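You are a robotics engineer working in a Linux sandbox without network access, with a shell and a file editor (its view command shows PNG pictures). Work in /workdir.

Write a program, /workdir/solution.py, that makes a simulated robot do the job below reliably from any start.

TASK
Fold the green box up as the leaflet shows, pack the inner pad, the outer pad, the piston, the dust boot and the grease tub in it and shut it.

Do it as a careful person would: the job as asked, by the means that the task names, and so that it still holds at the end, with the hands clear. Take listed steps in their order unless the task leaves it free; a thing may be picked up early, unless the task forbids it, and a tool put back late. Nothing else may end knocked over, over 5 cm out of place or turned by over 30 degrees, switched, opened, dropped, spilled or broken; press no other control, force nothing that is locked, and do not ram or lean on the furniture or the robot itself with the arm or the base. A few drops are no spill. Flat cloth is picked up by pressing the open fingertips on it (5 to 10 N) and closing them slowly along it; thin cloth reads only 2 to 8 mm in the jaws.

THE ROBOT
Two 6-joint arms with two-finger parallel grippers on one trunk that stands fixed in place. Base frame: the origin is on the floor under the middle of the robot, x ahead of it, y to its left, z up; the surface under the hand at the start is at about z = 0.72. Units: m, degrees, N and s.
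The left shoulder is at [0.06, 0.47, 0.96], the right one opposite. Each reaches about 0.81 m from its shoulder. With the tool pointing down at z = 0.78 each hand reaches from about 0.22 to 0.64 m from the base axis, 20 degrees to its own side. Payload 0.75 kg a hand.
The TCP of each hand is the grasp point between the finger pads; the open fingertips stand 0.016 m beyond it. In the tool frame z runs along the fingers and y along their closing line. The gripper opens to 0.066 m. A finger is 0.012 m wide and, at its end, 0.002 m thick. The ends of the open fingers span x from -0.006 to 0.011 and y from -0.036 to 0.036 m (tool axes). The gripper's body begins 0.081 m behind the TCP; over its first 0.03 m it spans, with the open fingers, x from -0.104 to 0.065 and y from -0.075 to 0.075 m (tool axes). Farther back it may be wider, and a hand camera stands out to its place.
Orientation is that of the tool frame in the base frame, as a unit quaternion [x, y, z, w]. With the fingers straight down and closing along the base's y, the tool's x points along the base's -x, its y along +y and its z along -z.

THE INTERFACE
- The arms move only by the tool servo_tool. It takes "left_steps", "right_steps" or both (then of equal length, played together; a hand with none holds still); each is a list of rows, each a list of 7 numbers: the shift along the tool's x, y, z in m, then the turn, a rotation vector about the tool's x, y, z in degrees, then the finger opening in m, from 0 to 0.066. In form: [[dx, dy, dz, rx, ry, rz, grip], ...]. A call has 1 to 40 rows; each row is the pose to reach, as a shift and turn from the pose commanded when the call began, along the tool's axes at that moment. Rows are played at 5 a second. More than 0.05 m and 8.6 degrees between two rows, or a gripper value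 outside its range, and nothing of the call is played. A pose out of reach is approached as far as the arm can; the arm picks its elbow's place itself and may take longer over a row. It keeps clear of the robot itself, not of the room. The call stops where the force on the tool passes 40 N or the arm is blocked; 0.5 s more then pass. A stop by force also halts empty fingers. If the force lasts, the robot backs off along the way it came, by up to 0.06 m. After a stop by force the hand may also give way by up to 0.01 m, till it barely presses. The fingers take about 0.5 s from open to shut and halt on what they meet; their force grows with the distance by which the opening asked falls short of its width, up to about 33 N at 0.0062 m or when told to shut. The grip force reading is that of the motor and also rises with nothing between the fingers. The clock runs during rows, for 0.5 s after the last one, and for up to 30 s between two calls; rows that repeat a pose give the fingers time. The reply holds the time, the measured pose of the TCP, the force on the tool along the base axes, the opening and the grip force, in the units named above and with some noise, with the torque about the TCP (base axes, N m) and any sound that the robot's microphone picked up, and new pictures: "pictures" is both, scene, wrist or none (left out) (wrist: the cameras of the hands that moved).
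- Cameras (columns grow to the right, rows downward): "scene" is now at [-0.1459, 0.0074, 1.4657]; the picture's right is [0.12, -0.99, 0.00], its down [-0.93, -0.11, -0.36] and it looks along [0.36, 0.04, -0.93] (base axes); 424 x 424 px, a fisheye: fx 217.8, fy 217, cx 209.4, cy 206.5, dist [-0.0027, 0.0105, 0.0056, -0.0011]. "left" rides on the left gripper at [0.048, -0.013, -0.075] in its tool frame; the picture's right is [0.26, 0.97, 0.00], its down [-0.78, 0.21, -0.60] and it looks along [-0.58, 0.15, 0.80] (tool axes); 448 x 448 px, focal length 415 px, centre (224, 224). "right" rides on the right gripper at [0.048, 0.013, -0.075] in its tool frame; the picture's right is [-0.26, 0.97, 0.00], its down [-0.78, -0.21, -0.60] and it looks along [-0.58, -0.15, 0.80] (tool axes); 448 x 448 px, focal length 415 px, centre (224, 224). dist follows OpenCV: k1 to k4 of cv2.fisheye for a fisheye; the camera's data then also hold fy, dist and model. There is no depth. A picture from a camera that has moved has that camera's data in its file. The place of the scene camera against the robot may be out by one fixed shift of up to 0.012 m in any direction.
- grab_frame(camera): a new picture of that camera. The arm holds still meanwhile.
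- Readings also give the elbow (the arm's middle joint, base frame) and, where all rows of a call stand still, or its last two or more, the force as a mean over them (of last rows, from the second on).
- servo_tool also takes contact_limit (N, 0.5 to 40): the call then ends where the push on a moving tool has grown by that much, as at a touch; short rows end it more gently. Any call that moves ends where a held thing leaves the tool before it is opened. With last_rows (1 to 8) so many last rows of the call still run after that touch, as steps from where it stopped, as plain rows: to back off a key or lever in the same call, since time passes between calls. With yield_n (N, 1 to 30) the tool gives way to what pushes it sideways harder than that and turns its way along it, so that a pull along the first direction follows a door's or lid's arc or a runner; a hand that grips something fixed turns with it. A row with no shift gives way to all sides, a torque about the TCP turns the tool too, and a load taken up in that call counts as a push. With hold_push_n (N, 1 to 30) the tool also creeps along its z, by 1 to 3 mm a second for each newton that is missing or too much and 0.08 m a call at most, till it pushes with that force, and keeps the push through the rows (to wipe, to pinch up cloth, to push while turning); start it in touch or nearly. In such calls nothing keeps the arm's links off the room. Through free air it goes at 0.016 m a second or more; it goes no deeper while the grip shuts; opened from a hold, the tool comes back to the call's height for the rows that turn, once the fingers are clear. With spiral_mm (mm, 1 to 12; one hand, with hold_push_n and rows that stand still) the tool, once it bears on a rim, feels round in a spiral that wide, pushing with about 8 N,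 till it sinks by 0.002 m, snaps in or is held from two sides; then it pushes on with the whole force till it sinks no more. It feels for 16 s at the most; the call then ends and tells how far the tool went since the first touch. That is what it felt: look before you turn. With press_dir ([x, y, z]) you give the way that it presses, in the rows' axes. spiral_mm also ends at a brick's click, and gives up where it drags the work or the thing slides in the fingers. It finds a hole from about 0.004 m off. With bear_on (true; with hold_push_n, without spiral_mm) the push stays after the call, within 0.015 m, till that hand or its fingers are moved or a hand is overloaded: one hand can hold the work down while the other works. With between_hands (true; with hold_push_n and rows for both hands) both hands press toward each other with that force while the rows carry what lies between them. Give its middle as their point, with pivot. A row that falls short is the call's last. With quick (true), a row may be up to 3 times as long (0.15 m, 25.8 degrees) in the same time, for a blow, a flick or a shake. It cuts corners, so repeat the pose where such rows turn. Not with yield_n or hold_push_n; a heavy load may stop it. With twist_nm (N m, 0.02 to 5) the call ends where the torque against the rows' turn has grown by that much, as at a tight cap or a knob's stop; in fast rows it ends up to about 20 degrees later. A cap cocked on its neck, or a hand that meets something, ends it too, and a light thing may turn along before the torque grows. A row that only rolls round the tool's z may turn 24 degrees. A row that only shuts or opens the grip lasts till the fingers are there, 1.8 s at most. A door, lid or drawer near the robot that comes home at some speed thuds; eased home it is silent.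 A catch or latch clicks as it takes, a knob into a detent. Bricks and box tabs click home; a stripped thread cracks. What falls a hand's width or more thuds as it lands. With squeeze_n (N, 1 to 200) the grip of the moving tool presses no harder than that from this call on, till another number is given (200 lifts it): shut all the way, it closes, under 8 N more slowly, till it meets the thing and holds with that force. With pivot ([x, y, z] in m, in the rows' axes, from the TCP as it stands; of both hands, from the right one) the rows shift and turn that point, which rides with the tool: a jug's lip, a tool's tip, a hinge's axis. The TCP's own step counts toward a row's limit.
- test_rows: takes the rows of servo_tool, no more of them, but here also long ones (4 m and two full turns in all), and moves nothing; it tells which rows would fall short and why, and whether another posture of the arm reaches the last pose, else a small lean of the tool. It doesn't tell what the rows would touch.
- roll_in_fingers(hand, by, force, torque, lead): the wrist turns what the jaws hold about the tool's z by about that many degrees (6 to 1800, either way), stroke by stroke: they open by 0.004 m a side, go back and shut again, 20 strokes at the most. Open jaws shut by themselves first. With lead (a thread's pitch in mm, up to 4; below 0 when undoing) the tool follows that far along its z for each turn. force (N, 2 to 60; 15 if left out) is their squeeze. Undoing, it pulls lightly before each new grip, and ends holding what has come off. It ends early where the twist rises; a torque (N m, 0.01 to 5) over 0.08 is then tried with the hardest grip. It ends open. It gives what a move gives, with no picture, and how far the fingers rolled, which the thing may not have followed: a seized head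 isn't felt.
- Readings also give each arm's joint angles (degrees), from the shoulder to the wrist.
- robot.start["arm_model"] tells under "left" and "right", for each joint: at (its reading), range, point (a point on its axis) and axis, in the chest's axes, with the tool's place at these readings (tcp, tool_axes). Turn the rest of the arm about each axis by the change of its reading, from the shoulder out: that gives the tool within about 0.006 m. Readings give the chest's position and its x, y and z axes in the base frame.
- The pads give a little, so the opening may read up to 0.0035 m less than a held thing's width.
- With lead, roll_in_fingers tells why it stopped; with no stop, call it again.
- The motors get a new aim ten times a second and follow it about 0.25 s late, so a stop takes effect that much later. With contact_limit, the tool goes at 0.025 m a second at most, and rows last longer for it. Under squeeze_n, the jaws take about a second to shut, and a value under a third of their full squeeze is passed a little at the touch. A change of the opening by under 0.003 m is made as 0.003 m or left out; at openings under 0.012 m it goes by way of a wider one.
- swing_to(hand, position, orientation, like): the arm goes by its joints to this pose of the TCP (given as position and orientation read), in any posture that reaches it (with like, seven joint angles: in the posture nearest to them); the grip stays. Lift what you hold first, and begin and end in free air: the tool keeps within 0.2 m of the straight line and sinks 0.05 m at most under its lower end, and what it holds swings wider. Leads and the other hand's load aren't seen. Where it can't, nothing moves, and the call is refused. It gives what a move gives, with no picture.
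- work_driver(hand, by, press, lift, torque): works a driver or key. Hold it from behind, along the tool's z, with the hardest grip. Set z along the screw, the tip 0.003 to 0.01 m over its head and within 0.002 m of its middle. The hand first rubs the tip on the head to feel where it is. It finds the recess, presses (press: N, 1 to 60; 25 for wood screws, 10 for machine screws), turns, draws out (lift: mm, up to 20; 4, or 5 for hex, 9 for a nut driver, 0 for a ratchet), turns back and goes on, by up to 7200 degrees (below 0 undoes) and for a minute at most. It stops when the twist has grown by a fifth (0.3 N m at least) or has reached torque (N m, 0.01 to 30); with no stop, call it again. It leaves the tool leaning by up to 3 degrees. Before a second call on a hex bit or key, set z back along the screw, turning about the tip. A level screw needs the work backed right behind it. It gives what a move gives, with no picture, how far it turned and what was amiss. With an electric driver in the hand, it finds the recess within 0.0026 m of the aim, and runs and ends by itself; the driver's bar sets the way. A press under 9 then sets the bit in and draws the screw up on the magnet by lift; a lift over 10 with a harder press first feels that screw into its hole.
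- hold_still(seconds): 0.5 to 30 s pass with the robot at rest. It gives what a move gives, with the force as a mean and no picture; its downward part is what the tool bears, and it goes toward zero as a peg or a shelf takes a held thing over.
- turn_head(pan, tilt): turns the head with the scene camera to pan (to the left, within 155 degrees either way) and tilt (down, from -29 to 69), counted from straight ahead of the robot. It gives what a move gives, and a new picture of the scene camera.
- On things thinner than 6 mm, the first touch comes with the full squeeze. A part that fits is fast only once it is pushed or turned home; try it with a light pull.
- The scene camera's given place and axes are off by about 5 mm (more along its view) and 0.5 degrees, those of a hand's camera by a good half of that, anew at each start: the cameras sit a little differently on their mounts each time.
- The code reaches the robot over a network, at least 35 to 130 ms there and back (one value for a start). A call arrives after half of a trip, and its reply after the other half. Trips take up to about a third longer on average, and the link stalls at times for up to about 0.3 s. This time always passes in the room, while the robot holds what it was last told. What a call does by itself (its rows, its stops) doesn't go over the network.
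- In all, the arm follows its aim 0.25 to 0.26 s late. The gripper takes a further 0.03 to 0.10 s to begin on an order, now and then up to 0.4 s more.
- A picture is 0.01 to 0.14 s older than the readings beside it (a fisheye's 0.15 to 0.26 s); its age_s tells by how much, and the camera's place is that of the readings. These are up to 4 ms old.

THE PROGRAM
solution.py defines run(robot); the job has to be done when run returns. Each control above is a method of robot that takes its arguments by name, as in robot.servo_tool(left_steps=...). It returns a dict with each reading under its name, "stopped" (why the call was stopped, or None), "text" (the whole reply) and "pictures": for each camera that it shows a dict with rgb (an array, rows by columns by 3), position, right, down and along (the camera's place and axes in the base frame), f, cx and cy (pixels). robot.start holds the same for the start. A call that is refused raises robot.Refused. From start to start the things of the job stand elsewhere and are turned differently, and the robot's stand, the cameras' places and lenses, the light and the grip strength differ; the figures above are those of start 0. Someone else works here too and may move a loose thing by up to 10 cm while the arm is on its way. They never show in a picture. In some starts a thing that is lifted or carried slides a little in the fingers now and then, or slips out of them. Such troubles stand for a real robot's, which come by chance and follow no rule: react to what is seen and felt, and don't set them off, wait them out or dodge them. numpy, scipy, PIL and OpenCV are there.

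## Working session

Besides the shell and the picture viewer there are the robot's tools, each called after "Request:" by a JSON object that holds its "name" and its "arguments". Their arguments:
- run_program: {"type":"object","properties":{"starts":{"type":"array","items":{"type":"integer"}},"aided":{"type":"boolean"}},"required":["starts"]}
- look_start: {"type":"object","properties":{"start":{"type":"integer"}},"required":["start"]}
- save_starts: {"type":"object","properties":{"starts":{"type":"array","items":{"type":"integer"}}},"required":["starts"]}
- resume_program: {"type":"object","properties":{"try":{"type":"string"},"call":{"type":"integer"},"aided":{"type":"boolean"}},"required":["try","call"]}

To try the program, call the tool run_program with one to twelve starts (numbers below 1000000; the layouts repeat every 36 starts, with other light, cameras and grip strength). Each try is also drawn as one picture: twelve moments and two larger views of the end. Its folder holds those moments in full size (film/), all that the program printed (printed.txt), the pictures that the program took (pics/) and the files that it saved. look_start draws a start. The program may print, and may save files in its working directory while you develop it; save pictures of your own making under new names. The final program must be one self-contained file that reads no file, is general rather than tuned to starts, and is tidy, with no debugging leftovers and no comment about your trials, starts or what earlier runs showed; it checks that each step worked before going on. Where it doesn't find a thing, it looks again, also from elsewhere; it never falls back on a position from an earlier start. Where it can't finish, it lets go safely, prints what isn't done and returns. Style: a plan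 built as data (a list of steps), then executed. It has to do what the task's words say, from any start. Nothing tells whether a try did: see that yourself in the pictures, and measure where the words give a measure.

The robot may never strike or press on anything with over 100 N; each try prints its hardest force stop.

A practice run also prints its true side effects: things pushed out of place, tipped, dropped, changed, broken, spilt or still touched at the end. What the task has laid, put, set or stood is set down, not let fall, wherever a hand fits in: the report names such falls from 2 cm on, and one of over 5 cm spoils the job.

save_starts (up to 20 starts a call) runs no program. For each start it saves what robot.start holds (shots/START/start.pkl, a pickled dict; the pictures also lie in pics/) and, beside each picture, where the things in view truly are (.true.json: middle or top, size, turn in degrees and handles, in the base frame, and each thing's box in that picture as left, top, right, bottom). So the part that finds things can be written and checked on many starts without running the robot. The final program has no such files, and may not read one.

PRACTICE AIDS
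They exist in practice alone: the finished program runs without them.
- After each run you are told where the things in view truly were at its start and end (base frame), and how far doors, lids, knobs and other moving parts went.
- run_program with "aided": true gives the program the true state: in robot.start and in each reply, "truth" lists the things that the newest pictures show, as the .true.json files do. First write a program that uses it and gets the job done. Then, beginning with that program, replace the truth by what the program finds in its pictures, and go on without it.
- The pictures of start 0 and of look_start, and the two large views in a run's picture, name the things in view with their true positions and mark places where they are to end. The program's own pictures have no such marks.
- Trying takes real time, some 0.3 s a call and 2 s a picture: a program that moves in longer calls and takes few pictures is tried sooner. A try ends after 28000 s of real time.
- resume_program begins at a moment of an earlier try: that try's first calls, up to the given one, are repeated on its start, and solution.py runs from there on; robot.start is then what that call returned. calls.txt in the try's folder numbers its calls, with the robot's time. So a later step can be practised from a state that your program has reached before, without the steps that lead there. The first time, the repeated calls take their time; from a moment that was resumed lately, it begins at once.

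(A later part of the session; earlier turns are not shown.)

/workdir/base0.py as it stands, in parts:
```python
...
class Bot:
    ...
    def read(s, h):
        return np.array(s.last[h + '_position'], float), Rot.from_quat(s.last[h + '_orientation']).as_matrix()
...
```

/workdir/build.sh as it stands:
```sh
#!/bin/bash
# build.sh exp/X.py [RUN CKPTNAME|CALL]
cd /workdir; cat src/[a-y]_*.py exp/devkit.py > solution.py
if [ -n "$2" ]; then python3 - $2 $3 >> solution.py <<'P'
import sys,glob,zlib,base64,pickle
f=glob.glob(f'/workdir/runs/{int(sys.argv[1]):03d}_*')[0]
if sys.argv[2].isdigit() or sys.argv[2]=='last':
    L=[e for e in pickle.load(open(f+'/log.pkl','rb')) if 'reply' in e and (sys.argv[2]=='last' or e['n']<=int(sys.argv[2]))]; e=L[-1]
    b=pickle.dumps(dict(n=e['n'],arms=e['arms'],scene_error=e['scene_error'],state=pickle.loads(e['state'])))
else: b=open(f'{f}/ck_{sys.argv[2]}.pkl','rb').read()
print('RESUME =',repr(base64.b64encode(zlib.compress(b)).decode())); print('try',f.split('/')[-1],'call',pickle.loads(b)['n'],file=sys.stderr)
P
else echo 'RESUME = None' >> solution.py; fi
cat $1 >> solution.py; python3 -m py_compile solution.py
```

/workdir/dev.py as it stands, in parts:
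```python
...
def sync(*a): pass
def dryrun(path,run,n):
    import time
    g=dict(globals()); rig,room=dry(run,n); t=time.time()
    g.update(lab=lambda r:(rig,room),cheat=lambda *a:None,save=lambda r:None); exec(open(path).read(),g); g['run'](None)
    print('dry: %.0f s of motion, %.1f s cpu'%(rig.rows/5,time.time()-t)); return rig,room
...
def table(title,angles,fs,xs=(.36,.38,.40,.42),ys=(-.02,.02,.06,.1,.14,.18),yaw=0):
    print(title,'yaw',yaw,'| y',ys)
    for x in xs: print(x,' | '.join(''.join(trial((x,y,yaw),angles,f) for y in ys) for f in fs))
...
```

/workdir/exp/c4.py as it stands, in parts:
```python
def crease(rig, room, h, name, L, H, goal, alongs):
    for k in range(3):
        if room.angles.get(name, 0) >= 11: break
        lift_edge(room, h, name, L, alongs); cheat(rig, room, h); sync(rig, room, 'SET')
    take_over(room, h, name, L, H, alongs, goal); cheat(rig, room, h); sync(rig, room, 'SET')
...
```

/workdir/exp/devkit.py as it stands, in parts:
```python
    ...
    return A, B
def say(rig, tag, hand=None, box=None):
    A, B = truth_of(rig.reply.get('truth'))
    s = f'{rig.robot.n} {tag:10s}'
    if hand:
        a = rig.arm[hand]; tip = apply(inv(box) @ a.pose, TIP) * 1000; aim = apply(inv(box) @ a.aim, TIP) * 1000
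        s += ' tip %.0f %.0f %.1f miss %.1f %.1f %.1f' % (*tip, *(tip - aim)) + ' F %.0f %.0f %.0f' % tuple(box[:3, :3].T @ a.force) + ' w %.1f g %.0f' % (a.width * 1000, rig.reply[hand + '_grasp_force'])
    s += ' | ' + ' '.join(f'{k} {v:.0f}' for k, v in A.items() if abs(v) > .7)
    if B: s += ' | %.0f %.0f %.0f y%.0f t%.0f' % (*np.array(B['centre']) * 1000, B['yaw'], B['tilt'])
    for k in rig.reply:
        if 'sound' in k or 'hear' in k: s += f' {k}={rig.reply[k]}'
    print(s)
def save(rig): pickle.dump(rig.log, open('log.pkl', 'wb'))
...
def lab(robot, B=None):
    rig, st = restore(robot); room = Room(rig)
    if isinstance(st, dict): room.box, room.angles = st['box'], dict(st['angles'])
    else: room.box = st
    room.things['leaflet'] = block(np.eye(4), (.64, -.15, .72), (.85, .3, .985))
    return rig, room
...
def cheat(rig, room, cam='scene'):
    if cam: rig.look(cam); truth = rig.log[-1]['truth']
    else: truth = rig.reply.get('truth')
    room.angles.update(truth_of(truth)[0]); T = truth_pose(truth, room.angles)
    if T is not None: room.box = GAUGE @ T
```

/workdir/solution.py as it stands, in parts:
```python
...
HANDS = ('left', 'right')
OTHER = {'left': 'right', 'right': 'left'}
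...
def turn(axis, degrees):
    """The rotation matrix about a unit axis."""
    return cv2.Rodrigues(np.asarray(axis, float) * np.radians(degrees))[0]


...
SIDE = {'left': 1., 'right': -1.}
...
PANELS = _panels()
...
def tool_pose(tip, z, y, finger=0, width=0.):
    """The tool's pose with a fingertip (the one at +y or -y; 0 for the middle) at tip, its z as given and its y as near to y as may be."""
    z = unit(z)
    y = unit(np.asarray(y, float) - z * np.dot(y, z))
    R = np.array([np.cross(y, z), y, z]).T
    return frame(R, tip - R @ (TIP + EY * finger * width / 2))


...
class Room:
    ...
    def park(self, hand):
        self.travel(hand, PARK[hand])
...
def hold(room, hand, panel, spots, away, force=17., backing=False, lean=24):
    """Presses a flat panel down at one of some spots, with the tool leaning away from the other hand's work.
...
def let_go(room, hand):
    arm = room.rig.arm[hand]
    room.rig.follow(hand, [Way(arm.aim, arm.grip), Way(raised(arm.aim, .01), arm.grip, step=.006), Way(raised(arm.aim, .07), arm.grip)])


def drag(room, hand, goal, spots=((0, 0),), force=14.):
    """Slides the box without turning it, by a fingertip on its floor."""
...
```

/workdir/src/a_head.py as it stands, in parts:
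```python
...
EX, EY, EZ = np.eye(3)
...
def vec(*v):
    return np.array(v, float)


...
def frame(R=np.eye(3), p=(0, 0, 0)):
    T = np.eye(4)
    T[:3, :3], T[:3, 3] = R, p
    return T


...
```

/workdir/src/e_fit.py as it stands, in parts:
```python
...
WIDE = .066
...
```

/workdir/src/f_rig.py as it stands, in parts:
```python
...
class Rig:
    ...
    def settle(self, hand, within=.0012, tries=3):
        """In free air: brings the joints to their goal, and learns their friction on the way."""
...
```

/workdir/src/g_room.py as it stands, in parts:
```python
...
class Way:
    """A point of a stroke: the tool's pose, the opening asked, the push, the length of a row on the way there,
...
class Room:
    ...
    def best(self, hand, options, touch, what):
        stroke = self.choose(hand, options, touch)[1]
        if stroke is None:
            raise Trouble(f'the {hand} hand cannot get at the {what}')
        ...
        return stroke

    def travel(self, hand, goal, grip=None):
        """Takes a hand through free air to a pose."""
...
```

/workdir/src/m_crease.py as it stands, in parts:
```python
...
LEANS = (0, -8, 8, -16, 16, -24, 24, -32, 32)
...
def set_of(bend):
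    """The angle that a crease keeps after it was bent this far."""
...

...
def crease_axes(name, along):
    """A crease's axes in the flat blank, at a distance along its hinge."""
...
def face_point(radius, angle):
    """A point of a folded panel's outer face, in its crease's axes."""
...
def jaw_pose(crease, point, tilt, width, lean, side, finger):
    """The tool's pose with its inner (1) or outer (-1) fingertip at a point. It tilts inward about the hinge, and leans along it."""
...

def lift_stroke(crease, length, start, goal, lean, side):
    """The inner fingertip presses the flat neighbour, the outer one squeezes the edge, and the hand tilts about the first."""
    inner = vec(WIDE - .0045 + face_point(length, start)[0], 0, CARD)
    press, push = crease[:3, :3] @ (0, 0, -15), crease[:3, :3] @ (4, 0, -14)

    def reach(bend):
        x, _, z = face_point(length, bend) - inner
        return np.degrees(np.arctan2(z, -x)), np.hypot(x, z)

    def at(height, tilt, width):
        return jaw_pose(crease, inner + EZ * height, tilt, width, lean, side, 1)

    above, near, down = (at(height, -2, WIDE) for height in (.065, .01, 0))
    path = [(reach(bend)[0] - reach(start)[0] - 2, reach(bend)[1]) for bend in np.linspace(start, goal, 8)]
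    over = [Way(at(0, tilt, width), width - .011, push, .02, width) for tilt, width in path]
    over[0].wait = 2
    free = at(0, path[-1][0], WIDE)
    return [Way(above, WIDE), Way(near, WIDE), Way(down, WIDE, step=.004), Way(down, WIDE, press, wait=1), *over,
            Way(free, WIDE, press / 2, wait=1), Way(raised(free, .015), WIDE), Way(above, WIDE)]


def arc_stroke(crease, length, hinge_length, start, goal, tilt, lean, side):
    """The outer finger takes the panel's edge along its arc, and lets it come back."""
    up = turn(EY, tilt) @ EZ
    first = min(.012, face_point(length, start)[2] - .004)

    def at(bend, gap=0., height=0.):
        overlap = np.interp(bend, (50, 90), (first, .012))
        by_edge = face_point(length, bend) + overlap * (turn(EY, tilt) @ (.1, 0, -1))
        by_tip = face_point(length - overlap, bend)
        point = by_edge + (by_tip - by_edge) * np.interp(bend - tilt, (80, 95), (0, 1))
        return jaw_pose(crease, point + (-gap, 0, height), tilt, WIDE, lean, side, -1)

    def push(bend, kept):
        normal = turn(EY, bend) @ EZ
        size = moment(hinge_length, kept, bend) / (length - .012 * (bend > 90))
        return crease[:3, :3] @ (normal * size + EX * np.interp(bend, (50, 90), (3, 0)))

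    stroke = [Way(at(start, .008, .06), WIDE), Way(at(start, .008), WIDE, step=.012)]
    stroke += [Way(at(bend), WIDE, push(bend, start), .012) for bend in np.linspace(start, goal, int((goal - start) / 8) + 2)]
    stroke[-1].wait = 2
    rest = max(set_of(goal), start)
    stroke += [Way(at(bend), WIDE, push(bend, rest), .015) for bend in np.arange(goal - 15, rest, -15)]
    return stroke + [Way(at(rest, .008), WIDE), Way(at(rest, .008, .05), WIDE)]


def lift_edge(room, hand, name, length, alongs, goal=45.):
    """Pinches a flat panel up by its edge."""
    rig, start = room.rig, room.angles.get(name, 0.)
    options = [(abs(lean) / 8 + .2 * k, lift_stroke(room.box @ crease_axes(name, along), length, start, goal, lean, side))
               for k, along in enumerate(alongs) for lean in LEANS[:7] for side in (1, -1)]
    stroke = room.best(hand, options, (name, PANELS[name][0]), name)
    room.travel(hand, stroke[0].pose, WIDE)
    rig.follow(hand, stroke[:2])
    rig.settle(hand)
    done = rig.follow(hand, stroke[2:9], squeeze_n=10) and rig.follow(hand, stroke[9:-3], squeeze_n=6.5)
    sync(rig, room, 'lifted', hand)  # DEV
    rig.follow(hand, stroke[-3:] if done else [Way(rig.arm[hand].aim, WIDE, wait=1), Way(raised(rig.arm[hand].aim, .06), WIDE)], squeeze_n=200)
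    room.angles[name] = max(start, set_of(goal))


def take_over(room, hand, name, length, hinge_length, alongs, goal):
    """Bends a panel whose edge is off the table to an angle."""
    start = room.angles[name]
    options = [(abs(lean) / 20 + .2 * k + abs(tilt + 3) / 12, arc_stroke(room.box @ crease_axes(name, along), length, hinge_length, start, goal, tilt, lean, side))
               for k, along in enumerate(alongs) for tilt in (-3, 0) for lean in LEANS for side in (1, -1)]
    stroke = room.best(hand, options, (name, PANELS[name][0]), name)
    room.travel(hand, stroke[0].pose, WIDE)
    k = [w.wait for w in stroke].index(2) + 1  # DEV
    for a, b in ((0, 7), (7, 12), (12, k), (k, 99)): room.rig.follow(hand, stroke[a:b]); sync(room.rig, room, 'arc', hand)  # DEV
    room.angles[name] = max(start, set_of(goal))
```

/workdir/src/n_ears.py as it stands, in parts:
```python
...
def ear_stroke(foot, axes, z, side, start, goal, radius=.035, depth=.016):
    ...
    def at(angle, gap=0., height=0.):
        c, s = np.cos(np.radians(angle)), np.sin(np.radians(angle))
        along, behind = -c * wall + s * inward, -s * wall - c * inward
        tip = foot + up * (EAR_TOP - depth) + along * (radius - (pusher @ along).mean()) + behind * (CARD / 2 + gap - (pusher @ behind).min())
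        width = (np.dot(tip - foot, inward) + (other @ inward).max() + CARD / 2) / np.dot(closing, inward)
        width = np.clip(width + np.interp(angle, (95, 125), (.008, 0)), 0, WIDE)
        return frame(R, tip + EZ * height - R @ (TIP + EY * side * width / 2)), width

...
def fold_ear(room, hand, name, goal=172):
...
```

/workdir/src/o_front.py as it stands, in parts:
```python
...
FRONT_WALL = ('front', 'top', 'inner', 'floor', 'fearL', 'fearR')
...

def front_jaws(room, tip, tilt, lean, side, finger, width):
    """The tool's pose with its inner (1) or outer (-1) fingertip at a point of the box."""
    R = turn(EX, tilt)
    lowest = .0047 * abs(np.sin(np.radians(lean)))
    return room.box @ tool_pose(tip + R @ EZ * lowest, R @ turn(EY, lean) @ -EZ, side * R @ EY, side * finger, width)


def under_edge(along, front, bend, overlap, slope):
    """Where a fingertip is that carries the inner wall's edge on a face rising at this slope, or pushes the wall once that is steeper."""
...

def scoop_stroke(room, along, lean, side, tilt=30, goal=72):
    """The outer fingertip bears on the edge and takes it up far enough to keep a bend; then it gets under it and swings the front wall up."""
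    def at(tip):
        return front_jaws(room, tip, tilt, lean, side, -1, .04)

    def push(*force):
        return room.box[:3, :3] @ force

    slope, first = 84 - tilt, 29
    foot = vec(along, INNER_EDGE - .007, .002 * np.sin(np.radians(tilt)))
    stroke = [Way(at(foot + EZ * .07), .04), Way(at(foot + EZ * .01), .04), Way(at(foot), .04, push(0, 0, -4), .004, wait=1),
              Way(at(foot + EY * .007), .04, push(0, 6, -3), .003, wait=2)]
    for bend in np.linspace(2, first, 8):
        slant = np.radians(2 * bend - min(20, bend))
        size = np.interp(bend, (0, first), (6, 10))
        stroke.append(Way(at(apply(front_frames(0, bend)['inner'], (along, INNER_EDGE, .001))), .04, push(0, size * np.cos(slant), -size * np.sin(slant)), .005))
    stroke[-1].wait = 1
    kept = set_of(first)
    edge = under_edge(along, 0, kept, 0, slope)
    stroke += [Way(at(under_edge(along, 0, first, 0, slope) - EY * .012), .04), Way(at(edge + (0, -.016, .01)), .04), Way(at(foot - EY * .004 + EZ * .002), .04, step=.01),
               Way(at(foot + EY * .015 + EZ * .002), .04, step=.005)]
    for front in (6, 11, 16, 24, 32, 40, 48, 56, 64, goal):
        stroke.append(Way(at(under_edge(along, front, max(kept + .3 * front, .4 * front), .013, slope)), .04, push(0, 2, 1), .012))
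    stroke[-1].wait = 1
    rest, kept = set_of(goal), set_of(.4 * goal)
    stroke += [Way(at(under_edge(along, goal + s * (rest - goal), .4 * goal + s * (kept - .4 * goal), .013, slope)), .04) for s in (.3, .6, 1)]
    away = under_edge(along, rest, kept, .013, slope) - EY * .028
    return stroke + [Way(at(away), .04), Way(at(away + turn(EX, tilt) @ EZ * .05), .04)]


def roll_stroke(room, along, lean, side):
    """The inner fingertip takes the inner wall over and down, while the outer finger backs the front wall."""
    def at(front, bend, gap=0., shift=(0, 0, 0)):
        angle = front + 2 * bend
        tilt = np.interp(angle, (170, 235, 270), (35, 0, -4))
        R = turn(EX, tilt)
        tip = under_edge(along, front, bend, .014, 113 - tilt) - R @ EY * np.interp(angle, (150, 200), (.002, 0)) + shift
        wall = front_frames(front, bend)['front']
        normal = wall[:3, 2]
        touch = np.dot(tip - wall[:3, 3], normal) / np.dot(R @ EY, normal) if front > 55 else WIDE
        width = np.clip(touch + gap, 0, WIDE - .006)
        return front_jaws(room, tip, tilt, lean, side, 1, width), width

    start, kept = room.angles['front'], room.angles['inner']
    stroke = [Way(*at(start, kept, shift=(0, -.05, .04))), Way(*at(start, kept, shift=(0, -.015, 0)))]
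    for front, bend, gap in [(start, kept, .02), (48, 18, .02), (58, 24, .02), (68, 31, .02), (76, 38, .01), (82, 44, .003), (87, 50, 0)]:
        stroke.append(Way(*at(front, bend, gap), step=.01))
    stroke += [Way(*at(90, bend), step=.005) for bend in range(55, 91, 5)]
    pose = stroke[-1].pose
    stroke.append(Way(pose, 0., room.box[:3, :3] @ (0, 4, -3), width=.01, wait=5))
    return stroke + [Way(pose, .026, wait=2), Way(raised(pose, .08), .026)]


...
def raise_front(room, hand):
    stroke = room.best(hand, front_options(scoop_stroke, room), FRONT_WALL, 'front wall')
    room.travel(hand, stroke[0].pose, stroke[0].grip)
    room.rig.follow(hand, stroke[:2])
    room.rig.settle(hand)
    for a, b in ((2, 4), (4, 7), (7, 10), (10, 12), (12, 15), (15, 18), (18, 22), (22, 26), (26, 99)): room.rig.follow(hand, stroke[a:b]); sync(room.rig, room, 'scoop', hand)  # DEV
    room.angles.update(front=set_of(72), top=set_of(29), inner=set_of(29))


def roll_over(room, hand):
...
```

Request:
{"name": "resume_program", "arguments": {"try": "027_start34", "call": 134, "aided": true}}

```text
start 34: the program ran to its end; ended at 341 s after 24 calls; force stops 0; side effects: pad box is still touched; picture: runs/028_start34/film.png
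truly, at the start (base frame, m): green box middle [0.419, 0.02, 0.721], turned -4.0 degrees; inner pad middle [0.285, -0.14, 0.728], turned -55.0 degrees; green box inside top [0.419, 0.022, 0.723], turned -4.0 degrees; outer pad middle [0.587, -0.21, 0.728], turned -152.0 degrees; piston middle [0.32, -0.273, 0.733], turned 165.0 degrees; dust boot middle [0.4, -0.21, 0.728], turned -4.0 degrees; grease tub middle [0.615, -0.116, 0.732], turned -122.0 degrees; green box back wall middle [0.426, 0.12, 0.721], turned to -0.0 degrees (shut 90.0, open 0.0); green box left side middle [0.293, 0.028, 0.721], turned to 0.0 degrees (shut 90.0, open 0.0); green box front wall middle [0.412, -0.081, 0.721], turned to -0.0 degrees (shut 90.0, open 0.0); green box right side middle [0.544, 0.011, 0.721], turned to 0.0 degrees (shut 90.0, open 0.0); green box left back ear middle [0.3, 0.128, 0.721], turned to 0.0 degrees (shut 90.0, open 0.0); green box right back ear middle [0.551, 0.111, 0.721], turned to 0.0 degrees (shut 90.0, open 0.0); green box wall top middle [0.41, -0.108, 0.721], turned to -0.0 degrees (shut 90.0, open 0.0); green box lid middle [0.432, 0.216, 0.721], turned to 0.0 degrees (shut 90.0, open 0.0); green box left front ear middle [0.286, -0.074, 0.721], turned to -0.0 degrees (shut 90.0, open 0.0)
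truly, at the end (base frame, m): green box middle [0.406, 0.064, 0.721], turned 2.0 degrees; inner pad middle [0.281, -0.149, 0.728], turned -46.0 degrees; green box inside top [0.406, 0.065, 0.723], turned 2.0 degrees; outer pad middle [0.587, -0.21, 0.728], turned -152.0 degrees; piston middle [0.32, -0.273, 0.733], turned 165.0 degrees; dust boot middle [0.4, -0.21, 0.728], turned -4.0 degrees; grease tub middle [0.615, -0.116, 0.732], turned -122.0 degrees; green box back wall middle [0.402, 0.164, 0.721], turned to 0.2 degrees (shut 90.0, open 0.0); green box inner wall middle [0.412, -0.091, 0.722], turned to -0.0 degrees (shut 90.0, open 0.0); green box lid middle [0.398, 0.26, 0.722], turned to -0.2 degrees (shut 90.0, open 0.0); green box wall top middle [0.411, -0.065, 0.722], turned to -0.1 degrees (shut 90.0, open 0.0); green box right side middle [0.519, 0.068, 0.743], turned to 62.0 degrees (shut 90.0, open 0.0); green box left side middle [0.295, 0.059, 0.744], turned to 67.1 degrees (shut 90.0, open 0.0); green box front wall middle [0.41, -0.037, 0.722], turned to 0.0 degrees (shut 90.0, open 0.0); green box right front ear middle [0.496, -0.007, 0.756], turned to 88.5 degrees (shut 90.0, open 0.0); green box left lid wing middle [0.283, 0.258, 0.722], turned to 0.3 degrees (shut 90.0, open 0.0)
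truly, parts that move: green box back wall turns from 90 (shut) to 0 (open) degrees: -0 at the start, -0 to 0.2 on the way, 0.2 at the end; green box left side turns from 90 (shut) to 0 (open) degrees: 0 at the start, 0 to 90.1 on the way, 67.1 at the end; green box front wall turns from 90 (shut) to 0 (open) degrees: -0 at the start, -0 to 5 on the way, 0 at the end; green box right side turns from 90 (shut) to 0 (open) degrees: 0 at the start, 0 to 81.6 on the way, 62 at the end; green box left back ear turns from 90 (shut) to 0 (open) degrees: 0 at the start, -9.2 to 172 on the way, 90.7 at the end; green box right back ear turns from 90 (shut) to 0 (open) degrees: 0 at the start, -1.3 to 172 on the way, 90.3 at the end; green box wall top turns from 90 (shut) to 0 (open) degrees: -0 at the start, -0.1 to -0 on the way, -0.1 at the end; green box lid turns from 90 (shut) to 0 (open) degrees: 0 at the start, -0.2 to 0 on the way, -0.2 at the end
floor left [ 0.  0. -1.] cost 0.00 slack 14 gap 29 q [48. 48. 61.  2. 71. -2.]
142 dragged    | bearL 91 fearL 90 sideL 67 bearR 90 fearR 88 sideR 62 | 404 65 722 y2 t0
floor left [ 0.02 -0.56 -0.83] cost 0.01 slack 21 gap 26 q [ 32.  29. 108.  57.  34. -11.]
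front wall right [-0.02  0.5  -0.87] cost 0.00 slack 22 gap 52 q [37. 32. 99. 41. 37.  6.]
149 scoop      tip -3 -159 10.0 miss -2.6 0.1 -1.0 F -10 -11 10 w 40.3 g 1 | bearL 91 fearL 90 fearR 88 sideR 62 sideL 67 | 405 64 721 y2 t0
150 scoop      tip -3 -158 19.9 miss -2.8 -1.8 -7.2 F 1 -5 -10 w 41.0 g 3 | inner 2 front 3 bearL 91 fearL 90 fearR 88 sideR 62 sideL 67 | 405 64 721 y2 t0
151 scoop      tip -7 -142 39.0 miss -7.3 4.7 -4.9 F -0 -1 -9 w 39.4 g 0 | inner 1 bearL 91 fearL 90 fearR 88 sideR 62 sideL 67 | 406 64 721 y2 t0
152 scoop      tip -9 -134 45.4 miss -8.6 3.7 -7.1 F -2 -1 -9 w 39.4 g 0 | inner 1 bearL 91 fearL 90 fearR 88 sideR 62 sideL 67 | 406 64 721 y2 t0
153 scoop      tip 0 -171 13.0 miss 0.2 -1.2 -0.0 F -9 -5 7 w 39.4 g 0 | inner 1 bearL 91 sideR 62 sideL 67 fearL 90 fearR 88 | 406 64 721 y2 t0
154 scoop      tip 3 -156 28.8 miss 2.8 -13.1 -7.7 F -1 -12 -8 w 41.6 g 4 | inner 6 front 5 bearL 91 fearR 88 fearL 90 sideR 62 sideL 67 | 406 64 721 y2 t0
155 scoop      tip -2 -106 77.3 miss -2.4 0.2 -2.1 F -9 -8 1 w 39.4 g 0 | bearL 91 fearL 90 fearR 88 sideR 62 sideL 67 | 406 64 721 y2 t0
156 scoop      tip -3 -51 92.6 miss -3.0 1.9 3.8 F -12 -13 2 w 39.4 g 0 | bearL 91 fearL 90 fearR 88 sideR 62 sideL 67 | 406 64 721 y2 t0
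157 scoop      tip -2 -182 103.6 miss -2.0 -0.9 -3.2 F 12 9 -7 w 39.4 g 0 | bearL 91 sideR 62 sideL 67 fearL 90 fearR 88 | 406 64 721 y2 t0
158 SET        | bearL 91 sideR 62 sideL 67 fearL 90 fearR 88 | 406 64 721 y2 t0
```

```bash
cd /workdir && cat > /tmp/a3.py <<'E'
from dev import *
S={'sideL':70,'sideR':70,'fearL':88,'fearR':88,'bearL':88,'bearR':88}
def job(hand,goal,alongs):
    def f(room):
        options=[(abs(lean)/8,lift_stroke(room.box@frame(p=(0,-.0034,0))@crease_axes('top',a),.0482,0,goal,lean,side)) for a in alongs for lean in LEANS[:7] for side in (1,-1)]
        room.best(hand,options,FRONT_WALL[:4],'x')
    return f
table('inner by right: mid | near',S,[job('right',56,(0,)),job('right',56,(.085,))],ys=(-.02,0,.02,.04,.06,.08))
table('inner by left: mid | near',S,[job('left',56,(0,)),job('left',56,(.085,))],ys=(.06,.08,.1,.12,.14,.16))
E
python3 /tmp/a3.py
```

```text
inner by right: mid | near yaw 0 | y (-0.02, 0, 0.02, 0.04, 0.06, 0.08)
0.36   1.4  2.1  3.0  6.1  -    -   |   -    -    -    -    -    -  
0.38   1.8  2.6  5.6  -    -    -   |   -    -    -    -    -    -  
0.4   2.3  3.2  6.1  -    -    -   |   -    -    -    -    -    -  
0.42   2.9  5.8  -    -    -    -   |   -    -    -    -    -    -  
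inner by left: mid | near yaw 0 | y (0.06, 0.08, 0.1, 0.12, 0.14, 0.16)
0.36   -    -    -    -    2.3  1.4 |   -    -    -    -    -    -  
0.38   -    -    -    -    3.0  2.0 |   -    -    -    -    -    -  
0.4   -    -    -    -    -    2.7 |   -    -    -    -    -    -  
0.42   -    -    -    -    -    -   |   -    -    -    -    -    -  
```

```bash
cd /workdir && cat > exp/c7.py <<'E'
def rub_stroke(crease, length, goal, lean, side, follow, most=10):
    def at(point, bend=0):
        return jaw_pose(crease, point, -4 + follow * bend, WIDE, lean, side, -1)
    def push(*force):
        return crease[:3, :3] @ force
    foot = vec(-length - .007, 0, 0)
    stroke = [Way(at(foot + EZ * .07), WIDE), Way(at(foot + EZ * .01), WIDE), Way(at(foot), WIDE, push(0, 0, -4), .004, wait=1), Way(at(foot + EX * .007), WIDE, push(6, 0, -4), .003, wait=2)]
    for bend in np.linspace(4, goal, 9):
        slant, size = np.radians(max(0, bend - 20)), np.interp(bend, (0, goal), (6, most))
        stroke.append(Way(at(face_point(length, bend), bend), WIDE, push(size * np.cos(slant), 0, -size * np.sin(slant)), .005))
    stroke[-1].wait = 1
    return stroke + [Way(at(face_point(length, goal) + (-.02, 0, .005), goal), WIDE), Way(at(foot + EZ * .07), WIDE)]
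def run(robot):
    rig, room = lab(robot)
    try:
        for follow in (0, .25, .45):
            options=[(abs(lean)/8,rub_stroke(room.box@frame(p=(0,-.0034,0))@crease_axes('top',0),.0482,58,lean,side,follow)) for lean in LEANS[:7] for side in (1,-1)]
            stroke = room.best('right', options, FRONT_WALL[:4], 'x'); room.travel('right', stroke[0].pose, WIDE); rig.follow('right', stroke[:2]); rig.settle('right')
            for a, b in ((2, 4), (4, 7), (7, 9), (9, 11), (11, 13), (13, 99)): rig.follow('right', stroke[a:b]); sync(rig, room, 'rub', 'right')
            cheat(rig, room); sync(rig, room, 'SET')
            if room.angles['inner'] > 5: break
    except Trouble as e: print('TROUBLE', e)
    finally:
        save(rig)
E
sed -i 's/    s += . | . + . ..join(f.{k} {v:.0f}. for k, v in A.items() if abs(v) > .7)/    s += " | " + " ".join(f"{k} {v:.0f}" for k, v in sorted(A.items()) if abs(v - SHOWN.get(k, 0)) > .9); SHOWN.update({k: v for k, v in A.items() if abs(v - SHOWN.get(k, 0)) > .9})/; s/^def say(/SHOWN = {}\ndef say(/' exp/devkit.py; grep -n SHOWN exp/devkit.py | cut -c1-80
python3 -c "
from dev import *
dryrun('exp/c7.py',28,146)" | tail -19; ./build.sh exp/c7.py 28 last
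```

```text
27:SHOWN = {}
34:    s += " | " + " ".join(f"{k} {v:.0f}" for k, v in sorted(A.items()) if abs
x right [-0.    0.07 -1.  ] cost 0.03 slack 21 gap 40 q [47. 41. 77.  3. 58. 45.]
x right [-0.    0.07 -1.  ] cost 0.32 slack 13 gap 40 q [47. 41. 77.  3. 58. 45.]
x right [ 0.14  0.07 -0.99] cost 2.62 slack 6 gap 21 q [49. 37. 84. -4. 49. 52.]
dry: 36 s of motion, 0.2 s cputry 028_start34 call 157
```

Request:
{"name": "resume_program", "arguments": {"try": "028_start34", "call": 157, "aided": true}}

```text
start 34: the program ran to its end; ended at 381 s after 30 calls; force stops 0; side effects: pad box is still touched; picture: runs/029_start34/film.png
truly, at the start (base frame, m): green box middle [0.419, 0.02, 0.721], turned -4.0 degrees; inner pad middle [0.285, -0.14, 0.728], turned -55.0 degrees; green box inside top [0.419, 0.022, 0.723], turned -4.0 degrees; outer pad middle [0.587, -0.21, 0.728], turned -152.0 degrees; piston middle [0.32, -0.273, 0.733], turned 165.0 degrees; dust boot middle [0.4, -0.21, 0.728], turned -4.0 degrees; grease tub middle [0.615, -0.116, 0.732], turned -122.0 degrees; green box back wall middle [0.426, 0.12, 0.721], turned to -0.0 degrees (shut 90.0, open 0.0); green box left side middle [0.293, 0.028, 0.721], turned to 0.0 degrees (shut 90.0, open 0.0); green box front wall middle [0.412, -0.081, 0.721], turned to -0.0 degrees (shut 90.0, open 0.0); green box right side middle [0.544, 0.011, 0.721], turned to 0.0 degrees (shut 90.0, open 0.0); green box left back ear middle [0.3, 0.128, 0.721], turned to 0.0 degrees (shut 90.0, open 0.0); green box right back ear middle [0.551, 0.111, 0.721], turned to 0.0 degrees (shut 90.0, open 0.0); green box wall top middle [0.41, -0.108, 0.721], turned to -0.0 degrees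 (shut 90.0, open 0.0); green box lid middle [0.432, 0.216, 0.721], turned to 0.0 degrees (shut 90.0, open 0.0); green box left front ear middle [0.286, -0.074, 0.721], turned to -0.0 degrees (shut 90.0, open 0.0)
truly, at the end (base frame, m): green box middle [0.408, 0.064, 0.721], turned 3.0 degrees; inner pad middle [0.281, -0.149, 0.728], turned -46.0 degrees; green box inside top [0.408, 0.066, 0.723], turned 3.0 degrees; outer pad middle [0.587, -0.21, 0.728], turned -152.0 degrees; piston middle [0.32, -0.273, 0.733], turned 165.0 degrees; dust boot middle [0.4, -0.21, 0.728], turned -4.0 degrees; grease tub middle [0.615, -0.116, 0.732], turned -122.0 degrees; green box back wall middle [0.403, 0.165, 0.722], turned to 0.3 degrees (shut 90.0, open 0.0); green box inner wall middle [0.415, -0.089, 0.732], turned to 2.4 degrees (shut 90.0, open 0.0); green box wall top middle [0.414, -0.064, 0.723], turned to 17.3 degrees (shut 90.0, open 0.0); green box right back ear middle [0.494, 0.141, 0.755], turned to 90.2 degrees (shut 90.0, open 0.0); green box front wall middle [0.412, -0.037, 0.722], turned to 0.0 degrees (shut 90.0, open 0.0); green box lid middle [0.399, 0.26, 0.722], turned to -0.3 degrees (shut 90.0, open 0.0); green box right side middle [0.521, 0.069, 0.743], turned to 62.0 degrees (shut 90.0, open 0.0); green box left side middle [0.297, 0.059, 0.744], turned to 67.1 degrees (shut 90.0, open 0.0); green box left lid wing middle [0.284, 0.258, 0.722], turned to 0.3 degrees (shut 90.0, open 0.0)
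truly, parts that move: green box back wall turns from 90 (shut) to 0 (open) degrees: -0 at the start, -0 to 0.3 on the way, 0.3 at the end; green box left side turns from 90 (shut) to 0 (open) degrees: 0 at the start, 0 to 67.1 on the way, 67.1 at the end; green box front wall turns from 90 (shut) to 0 (open) degrees: -0 at the start, -0 to 9 on the way, 0 at the end; green box right side turns from 90 (shut) to 0 (open) degrees: 0 at the start, 0 to 62 on the way, 62 at the end; green box left back ear turns from 90 (shut) to 0 (open) degrees: 0 at the start, 0 to 90.9 on the way, 90.7 at the end; green box right back ear turns from 90 (shut) to 0 (open) degrees: 0 at the start, 0 to 90.4 on the way, 90.2 at the end; green box wall top turns from 90 (shut) to 0 (open) degrees: -0 at the start, -0 to 40.8 on the way, 17.3 at the end; green box lid turns from 90 (shut) to 0 (open) degrees: 0 at the start, -0.3 to 0 on the way, -0.3 at the end
x right [-0.    0.07 -1.  ] cost 0.02 slack 21 gap 40 q [47. 41. 77.  3. 58. 44.]
161 rub        tip -2 -143 1.2 miss -2.2 0.1 -1.1 F -12 -17 8 w 65.9 g 1 | bearL 91 bearR 90 fearL 90 sideL 67 sideR 62 | 406 63 721 y2 t0
162 rub        tip -2 -143 10.1 miss -1.9 -1.4 -6.7 F 4 -4 -10 w 65.9 g 1 | front 4 inner 1 | 406 63 721 y2 t0
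163 rub        tip -2 -142 18.6 miss -1.9 -4.5 -8.7 F 0 -9 -8 w 65.9 g 1 | front 6 inner 4 | 406 63 721 y2 t0
164 rub        tip -1 -139 25.3 miss -1.5 -8.8 -11.2 F -2 -13 -7 w 65.9 g 1 | inner 8 | 406 64 721 y2 t0
165 rub        tip -0 -131 36.6 miss -0.4 -9.1 -7.3 F -14 -26 8 w 65.9 g 1 | front 3 inner 15 | 407 64 721 y2 t0
166 rub        tip -2 -151 68.5 miss -1.6 -0.5 -3.8 F 12 13 -6 w 65.6 g 0 | front 0 inner -0 | 407 64 721 y2 t0
167 SET        |  | 407 64 721 y2 t0
x right [-0.    0.07 -1.  ] cost 0.41 slack 12 gap 40 q [46. 41. 76.  3. 58. 44.]
170 rub        tip -3 -143 1.3 miss -2.8 0.7 -1.0 F -13 -18 9 w 65.9 g 1 | top 5 | 407 64 721 y2 t0
171 rub        tip -3 -141 13.0 miss -2.7 0.9 -1.3 F -14 -22 4 w 65.9 g 1 | front 3 inner 5 top 11 | 407 64 721 y2 t0
172 rub        tip -2 -137 20.7 miss -2.0 0.1 -2.2 F -15 -23 4 w 65.9 g 1 | front 5 inner 9 top 16 | 407 64 721 y3 t0
173 rub        tip -2 -133 26.3 miss -2.2 -2.3 -3.8 F -15 -27 6 w 65.9 g 1 | inner 13 top 22 | 408 64 721 y3 t0
174 rub        tip -2 -123 31.3 miss -2.3 -0.6 -4.3 F -15 -26 7 w 65.9 g 1 | front 0 inner 16 top 41 | 408 64 721 y3 t0
175 rub        tip -1 -149 69.2 miss -0.7 1.0 -3.1 F 14 14 -5 w 65.6 g 0 | inner 3 top 16 | 408 64 721 y3 t0
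176 SET        |  | 408 64 721 y3 t0
x right [ 0.27  0.08 -0.96] cost 2.71 slack 11 gap 14 q [ 51.  35.  89. -14.  42.  61.]
181 rub        tip -2 -140 3.6 miss -1.9 3.2 -0.0 F -8 -13 8 w 65.9 g 1 |  | 408 64 721 y3 t0
182 rub        tip -3 -135 15.1 miss -2.7 6.7 1.4 F -9 -15 4 w 65.9 g 1 | front 5 inner 5 | 408 64 721 y3 t0
183 rub        tip -3 -132 21.2 miss -3.0 5.6 0.6 F -10 -17 3 w 65.9 g 1 | front 8 inner 7 | 408 64 721 y3 t0
184 rub        tip -3 -128 23.8 miss -3.4 3.1 -2.6 F -9 -20 6 w 65.9 g 1 | inner 10 | 408 64 721 y3 t0
185 rub        tip -4 -123 26.0 miss -3.6 0.8 -4.3 F -12 -25 7 w 65.9 g 1 | inner 14 | 408 64 721 y3 t0
186 rub        tip 0 -149 71.9 miss 0.1 1.7 -1.7 F 10 13 -6 w 65.6 g 0 | front 0 inner 2 | 408 64 721 y3 t0
187 SET        |  | 408 64 721 y3 t0
```

```bash
cd /workdir && python3 - <<'E'
s=open('src/o_front.py').read()
a=s.index("    slope, first = 84 - tilt, 29"); b=s.index("    for front in (6, 11")
s=s[:a]+'''    slope, start, kept = 84 - tilt, room.angles.get('front', 0.), rolled(room)
    foot = under_edge(along, start, kept, .013, slope)
    foot[2] = max(foot[2], .004)
    stroke = [Way(at(foot + (0, -.025, .07)), .04), Way(at(foot + (0, -.025, .01)), .04), Way(at(foot - EY * .025), .04, step=.005), Way(at(foot), .04, step=.006)]
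'''+s[b:]
s=s.replace("    for front in (6, 11, 16, 24, 32, 40, 48, 56, 64, goal):\n        stroke.append(Way(at(under_edge(along, front, max(kept + .3 * front, .4 * front), .013, slope)), .04, push(0, 2, 1), .012))",
"    for front in np.linspace(start + 5, goal, 10):\n        stroke.append(Way(at(under_edge(along, front, kept + .3 * (front - start), .013, slope)), .04, push(0, 2, 1), .012))")
s=s.replace('"""The outer fingertip bears on the edge and takes it up far enough to keep a bend; then it gets under it and swings the front wall up."""','"""The outer fingertip gets under the edge and swings the front wall up."""')
s=s.replace("tilt=30, goal=72","tilt=36, goal=72")
s=s.replace("def front_jaws(",'''def rolled(room):
    return (room.angles.get('top', 0.) + room.angles.get('inner', 0.)) / 2


def front_jaws(''')
s=s.replace("start, kept = room.angles['front'], room.angles['inner']","start, kept = room.angles['front'], rolled(room)")
s=s.replace("((2, 4), (4, 7), (7, 10), (10, 12), (12, 15), (15, 18), (18, 22), (22, 26), (26, 99))","((2, 4), (4, 7), (7, 10), (10, 12), (12, 14), (14, 99))")
open('src/o_front.py','w').write(s)
E
cat > exp/c6.py <<'E'
def run(robot):
    rig, room = lab(robot)
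    try:
        raise_front(room, 'right'); cheat(rig, room, 'right'); sync(rig, room, 'SET')
        if room.angles['front'] > 15: roll_over(room, 'right'); cheat(rig, room, 'right'); sync(rig, room, 'SET')
    except Trouble as e: print('TROUBLE', e)
    finally:
        save(rig)
E
python3 -c "
from dev import *
dryrun('exp/c6.py',29,186)" | tail -19; ./build.sh exp/c6.py 29 last
```

```text
front wall right [-0.02  0.59 -0.81] cost 0.05 slack 24 gap 47 q [ 33.  31. 102.  53.  38.  -7.]
inner wall right [ 0.12  0.57 -0.81] cost 1.17 slack 12 gap 20 q [ 31.  24. 119.  69.  26. -28.]
dry: 30 s of motion, 0.2 s cputry 029_start34 call 186
```

Request:
{"name": "resume_program", "arguments": {"try": "029_start34", "call": 186, "aided": true}}

```text
start 34: the program ran to its end; ended at 414 s after 22 calls; force stops 0; side effects: pad box is still touched; picture: runs/030_start34/film.png
truly, at the start (base frame, m): green box middle [0.419, 0.02, 0.721], turned -4.0 degrees; inner pad middle [0.285, -0.14, 0.728], turned -55.0 degrees; green box inside top [0.419, 0.022, 0.723], turned -4.0 degrees; outer pad middle [0.587, -0.21, 0.728], turned -152.0 degrees; piston middle [0.32, -0.273, 0.733], turned 165.0 degrees; dust boot middle [0.4, -0.21, 0.728], turned -4.0 degrees; grease tub middle [0.615, -0.116, 0.732], turned -122.0 degrees; green box back wall middle [0.426, 0.12, 0.721], turned to -0.0 degrees (shut 90.0, open 0.0); green box left side middle [0.293, 0.028, 0.721], turned to 0.0 degrees (shut 90.0, open 0.0); green box front wall middle [0.412, -0.081, 0.721], turned to -0.0 degrees (shut 90.0, open 0.0); green box right side middle [0.544, 0.011, 0.721], turned to 0.0 degrees (shut 90.0, open 0.0); green box left back ear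 middle [0.3, 0.128, 0.721], turned to 0.0 degrees (shut 90.0, open 0.0); green box right back ear middle [0.551, 0.111, 0.721], turned to 0.0 degrees (shut 90.0, open 0.0); green box wall top middle [0.41, -0.108, 0.721], turned to -0.0 degrees (shut 90.0, open 0.0); green box lid middle [0.432, 0.216, 0.721], turned to 0.0 degrees (shut 90.0, open 0.0); green box left front ear middle [0.286, -0.074, 0.721], turned to -0.0 degrees (shut 90.0, open 0.0)
truly, at the end (base frame, m): green box middle [0.408, 0.064, 0.721], turned 3.0 degrees; inner pad middle [0.281, -0.149, 0.728], turned -46.0 degrees; green box inside top [0.408, 0.065, 0.723], turned 3.0 degrees; outer pad middle [0.587, -0.21, 0.728], turned -152.0 degrees; piston middle [0.32, -0.273, 0.733], turned 165.0 degrees; dust boot middle [0.4, -0.21, 0.728], turned -4.0 degrees; grease tub middle [0.615, -0.116, 0.732], turned -122.0 degrees; green box back wall middle [0.404, 0.164, 0.722], turned to 0.5 degrees (shut 90.0, open 0.0); green box inner wall middle [0.412, -0.017, 0.786], turned to 3.5 degrees (shut 90.0, open 0.0); green box wall top middle [0.413, -0.035, 0.766], turned to 68.8 degrees (shut 90.0, open 0.0); green box front wall middle [0.412, -0.025, 0.742], turned to 60.0 degrees (shut 90.0, open 0.0); green box lid middle [0.4, 0.26, 0.722], turned to -0.6 degrees (shut 90.0, open 0.0); green box right side middle [0.521, 0.069, 0.743], turned to 60.9 degrees (shut 90.0, open 0.0); green box left side middle [0.296, 0.059, 0.743], turned to 62.4 degrees (shut 90.0, open 0.0); green box right front ear middle [0.499, -0.001, 0.757], turned to 98.1 degrees (shut 90.0, open 0.0); green box left lid wing middle [0.284, 0.258, 0.722], turned to 0.3 degrees (shut 90.0, open 0.0)
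truly, parts that move: green box back wall turns from 90 (shut) to 0 (open) degrees: -0 at the start, -0 to 1 on the way, 0.5 at the end; green box left side turns from 90 (shut) to 0 (open) degrees: 0 at the start, 0 to 67.1 on the way, 62.4 at the end; green box front wall turns from 90 (shut) to 0 (open) degrees: -0 at the start, -0 to 109.2 on the way, 60 at the end; green box right side turns from 90 (shut) to 0 (open) degrees: 0 at the start, 0 to 63.5 on the way, 60.9 at the end; green box left back ear turns from 90 (shut) to 0 (open) degrees: 0 at the start, 0 to 0 on the way, 0 at the end; green box right back ear turns from 90 (shut) to 0 (open) degrees: 0 at the start, 0 to 90.2 on the way, 90.2 at the end; green box wall top turns from 90 (shut) to 0 (open) degrees: -0 at the start, -0.1 to 125.5 on the way, 68.8 at the end; green box lid turns from 90 (shut) to 0 (open) degrees: 0 at the start, -0.6 to 0 on the way, -0.6 at the end
front wall right [-0.02  0.59 -0.81] cost 0.05 slack 24 gap 47 q [ 33.  31. 102.  53.  38.  -7.]
192 scoop      tip 1 -150 16.7 miss 1.0 -0.4 -1.0 F -9 -8 6 w 39.4 g 0 | bearR 90 fearL 90 fearR 88 inner 2 sideL 67 sideR 62 top 17 | 408 64 721 y3 t0
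193 scoop      tip -1 -133 52.6 miss -0.8 -0.4 -4.6 F -1 -2 -10 w 40.0 g 1 | back 1 front 12 inner 7 top 29 | 408 64 722 y3 t1
194 scoop      tip -1 -103 81.6 miss -0.9 -0.3 -1.8 F -11 -11 1 w 40.0 g 1 | front 40 inner 9 top 34 | 408 64 722 y3 t0
195 scoop      tip 1 -78 93.3 miss 0.9 -0.1 2.5 F -14 -13 3 w 40.0 g 1 | front 60 top 32 | 408 64 721 y3 t0
196 scoop      tip 2 -52 95.3 miss 1.8 0.7 5.7 F -11 -13 4 w 39.7 g 1 | front 78 | 408 64 721 y3 t0
197 scoop      tip 0 -185 105.4 miss 0.0 1.3 -1.1 F 12 8 -8 w 39.4 g 0 | front 37 inner 3 top 19 | 408 64 721 y3 t0
198 SET        |  | 408 64 721 y3 t0
inner wall right [ 0.12  0.57 -0.81] cost 1.17 slack 11 gap 18 q [ 32.  23. 118.  66.  26. -23.]
200 roll       tip -20 -118 66.0 miss 2.0 -1.5 0.2 F -10 -10 6 w 43.8 g 0 | front 65 top 21 | 408 64 721 y3 t0
201 roll       tip -20 -81 59.8 miss 2.5 -1.4 3.2 F -8 -11 7 w 45.1 g 0 | fearR 102 front 93 inner 5 top 24 | 408 64 721 y3 t0
202 roll       tip -19 -61 51.3 miss 2.6 1.4 7.6 F -9 -12 8 w 41.6 g 1 | fearR 140 front 106 inner 10 sideL 66 sideR 64 top 38 | 408 64 721 y3 t0
203 roll       tip -19 -55 47.3 miss 3.0 5.9 11.8 F -10 -13 9 w 38.7 g 1 | fearR 150 front 109 inner 11 sideL 63 sideR 62 top 53 | 408 64 721 y3 t0
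204 roll       tip -19 -53 43.8 miss 2.8 12.7 17.4 F -5 -5 8 w 27.5 g 2 | fearR 161 front 106 top 78 | 408 64 721 y3 t0
205 roll       tip -19 -61 41.8 miss 2.7 12.5 21.9 F -10 -11 15 w 14.4 g 10 | fearR 168 front 102 inner 8 top 107 | 408 64 721 y3 t0
206 roll       tip -19 -61 41.4 miss 2.9 11.7 21.5 F 5 9 21 w 9.0 g 21 | fearR 171 front 105 inner 2 top 126 | 408 64 721 y3 t0
207 roll       tip -25 -73 95.2 miss -2.7 0.2 -4.7 F 2 0 -8 w 25.9 g 0 | fearR 99 front 60 inner 4 sideR 61 top 69 | 408 64 721 y3 t0
208 SET        |  | 408 64 721 y3 t0
```

```bash
cd /workdir
cp src/m_crease.py exp/m_crease_pinch.old && python3 - <<'E'
s=open('src/m_crease.py').read()
a=s.index("def lift_stroke"); b=s.index("def arc_stroke")
s=s[:a]+'''def lift_stroke(crease, length, goal, follow, lean, side):
    """The outer fingertip comes down on the table, bears on the panel's edge and takes it up by friction."""
    def at(point, bend=0.):
        return jaw_pose(crease, point, -4 + follow * bend, WIDE, lean, side, -1)

    def push(size, slant):
        return crease[:3, :3] @ turn(EY, slant) @ EX * size

    foot = vec(-length - .007, 0, 0)
    stroke = [Way(at(foot + EZ * .07), WIDE), Way(at(foot + EZ * .01), WIDE), Way(at(foot), WIDE, push(4, 90), .004, wait=1),
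              Way(at(foot + EX * .007), WIDE, push(7, 35), .003, wait=2)]
    stroke += [Way(at(face_point(length, bend), bend), WIDE, push(6 + 4 * bend / goal, max(0, bend - 25)), .005) for bend in np.linspace(4, goal, 9)]
    stroke[-1].wait = 1
    return stroke + [Way(at(face_point(length, goal) + (-.022, 0, .005), goal), WIDE), Way(at(foot + EZ * .07), WIDE)]


'''+s[b:]
a=s.index("def lift_edge"); b=s.index("def take_over")
s=s[:a]+'''def lift_edge(room, hand, name, length, alongs, goal=48.):
    """Lifts a flat panel by its edge until its crease keeps a small angle."""
    rig = room.rig
    options = [(abs(lean) / 8 + .2 * k + 1 - 4 * follow, lift_stroke(room.box @ crease_axes(name, along), length, goal, follow, lean, side))
               for k, along in enumerate(alongs) for follow in (.25, 0) for lean in LEANS[:5] for side in (1, -1)]
    stroke = room.best(hand, options, (name, PANELS[name][0]), name)
    room.travel(hand, stroke[0].pose, WIDE)
    rig.follow(hand, stroke[:2])
    rig.settle(hand)
    for a, b in ((2, 4), (4, 9), (9, 13), (13, 99)): rig.follow(hand, stroke[a:b]); sync(rig, room, 'lift', hand)  # DEV
    room.angles[name] = set_of(goal)


'''+s[b:]
s=s.replace("np.interp(bend, (50, 90), (3, 0)))","np.interp(bend, (50, 90), (3, 0)) + normal * np.interp(bend, (130, 170), (0, 3)))")
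s=s.replace("((0, 7), (7, 12), (12, k), (k, 99))","((0, 11), (11, k - 3), (k - 3, k), (k, 99))")
open('src/m_crease.py','w').write(s)
s=open('src/n_ears.py').read()
s=s.replace("width + np.interp(angle, (95, 125), (.008, 0))","width + np.interp(angle, (75, 105), (.008, -.001))")
open('src/n_ears.py','w').write(s)
E
cat > exp/steps.py <<'E'
def crease(rig, room, h, name, L, H, goal, lifts, alongs):
    for k in range(3):
        if room.angles.get(name, 0) >= 11: break
        lift_edge(room, h, name, L, lifts); cheat(rig, room, h); sync(rig, room, 'SET')
    take_over(room, h, name, L, H, alongs, goal); cheat(rig, room, h); sync(rig, room, 'SET')
def move(rig, room, hand, pos):
    for h in HANDS: room.park(h)
    t = SIDE[hand]; drag(room, hand, vec(*pos, 0), ((0, 0), (0, .02 * t), (0, .04 * t))); cheat(rig, room, hand); sync(rig, room, 'dragged'); room.park(hand)
def free(room, holder): room.park(OTHER[holder]); let_go(room, holder); room.park(holder)
def ear(rig, room, holder, name):
    s, t = (-1 if name[-1] == 'L' else 1), SIDE[holder]
    if name[0] == 'b': hold(room, holder, 'floor', [(s * .101, t * .055)], t * EY, backing=True)
    else: hold(room, holder, 'floor', [(0, .045), (0, .03)], t * EY)
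    fold_ear(room, OTHER[holder], name); cheat(rig, room, OTHER[holder]); sync(rig, room, 'SET'); free(room, holder)
E
sed -i 's#cat \$1 >> solution.py#cat exp/steps.py $1 >> solution.py#' build.sh
sed -i 's#exec(open(path).read(),g)#exec(open("exp/steps.py").read()+open(path).read(),g)#' dev.py
cat > exp/c8.py <<'E'
def run(robot):
    rig, room = lab(robot)
    try:
        room.park('left')
        P = [tool_pose(vec(*p), -EZ, EY) for p in ((.29, -.095, .80), (.29, -.095, .726), (.28, -.155, .726), (.28, -.15, .80))]
        rig.move('right', P[:1], grip=0.); rig.move('right', P[1:], .01)
        move(rig, room, 'right', (.415, .08))
        hold(room, 'right', 'floor', [(.02, -.05)], -EY)
        crease(rig, room, 'left', 'sideL', .0477, .1466, 172, (.03, .05), (.05, .03)); free(room, 'right')
        move(rig, room, 'right', (.37, .09))
        hold(room, 'right', 'floor', [(-.04, -.055)], -EY)
        crease(rig, room, 'left', 'sideR', .0477, .1466, 172, (-.03, -.05), (-.05, -.03)); free(room, 'right')
    except Trouble as e: print('TROUBLE', e)
    finally:
        save(rig)
E
python3 -c "
from dev import *
dryrun('exp/c8.py',21,32)" | tail -19; ./build.sh exp/c8.py 21 32
```

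```text
floor right [ 0.21  0.31 -0.93] cost 1.33 slack 14 gap 54 q [56. 45. 69.  0. 42.  1.]
floor right [ 0.01  0.51 -0.86] cost 0.51 slack 13 gap 39 q [46. 49. 66. 30. 43. 31.]
sideL left [ 0.07 -0.   -1.  ] cost 0.02 slack 29 gap 24 q [ 58.  27. 103.  -2.  48. -31.]
sideL left [ 0.05 -0.   -1.  ] cost 0.00 slack 28 gap 12 q [ 56.  26. 106.  -1.  46. -34.]
floor right [ 0.21  0.31 -0.93] cost 1.36 slack 14 gap 20 q [ 55.  47.  65.   0.  44. -44.]
floor right [ 0.01  0.41 -0.91] cost 0.03 slack 21 gap 21 q [57. 40. 81. 20. 38. 47.]
sideR left [-0.07  0.   -1.  ] cost 0.67 slack 12 gap 61 q [ 35.  51.  57.   5.  75. 123.]
sideR left [-0.05  0.   -1.  ] cost 0.04 slack 14 gap 14 q [ 36.  50.  60.   4.  72. 123.]
dry: 122 s of motion, 1.5 s cputry 021_start34 call 32
```

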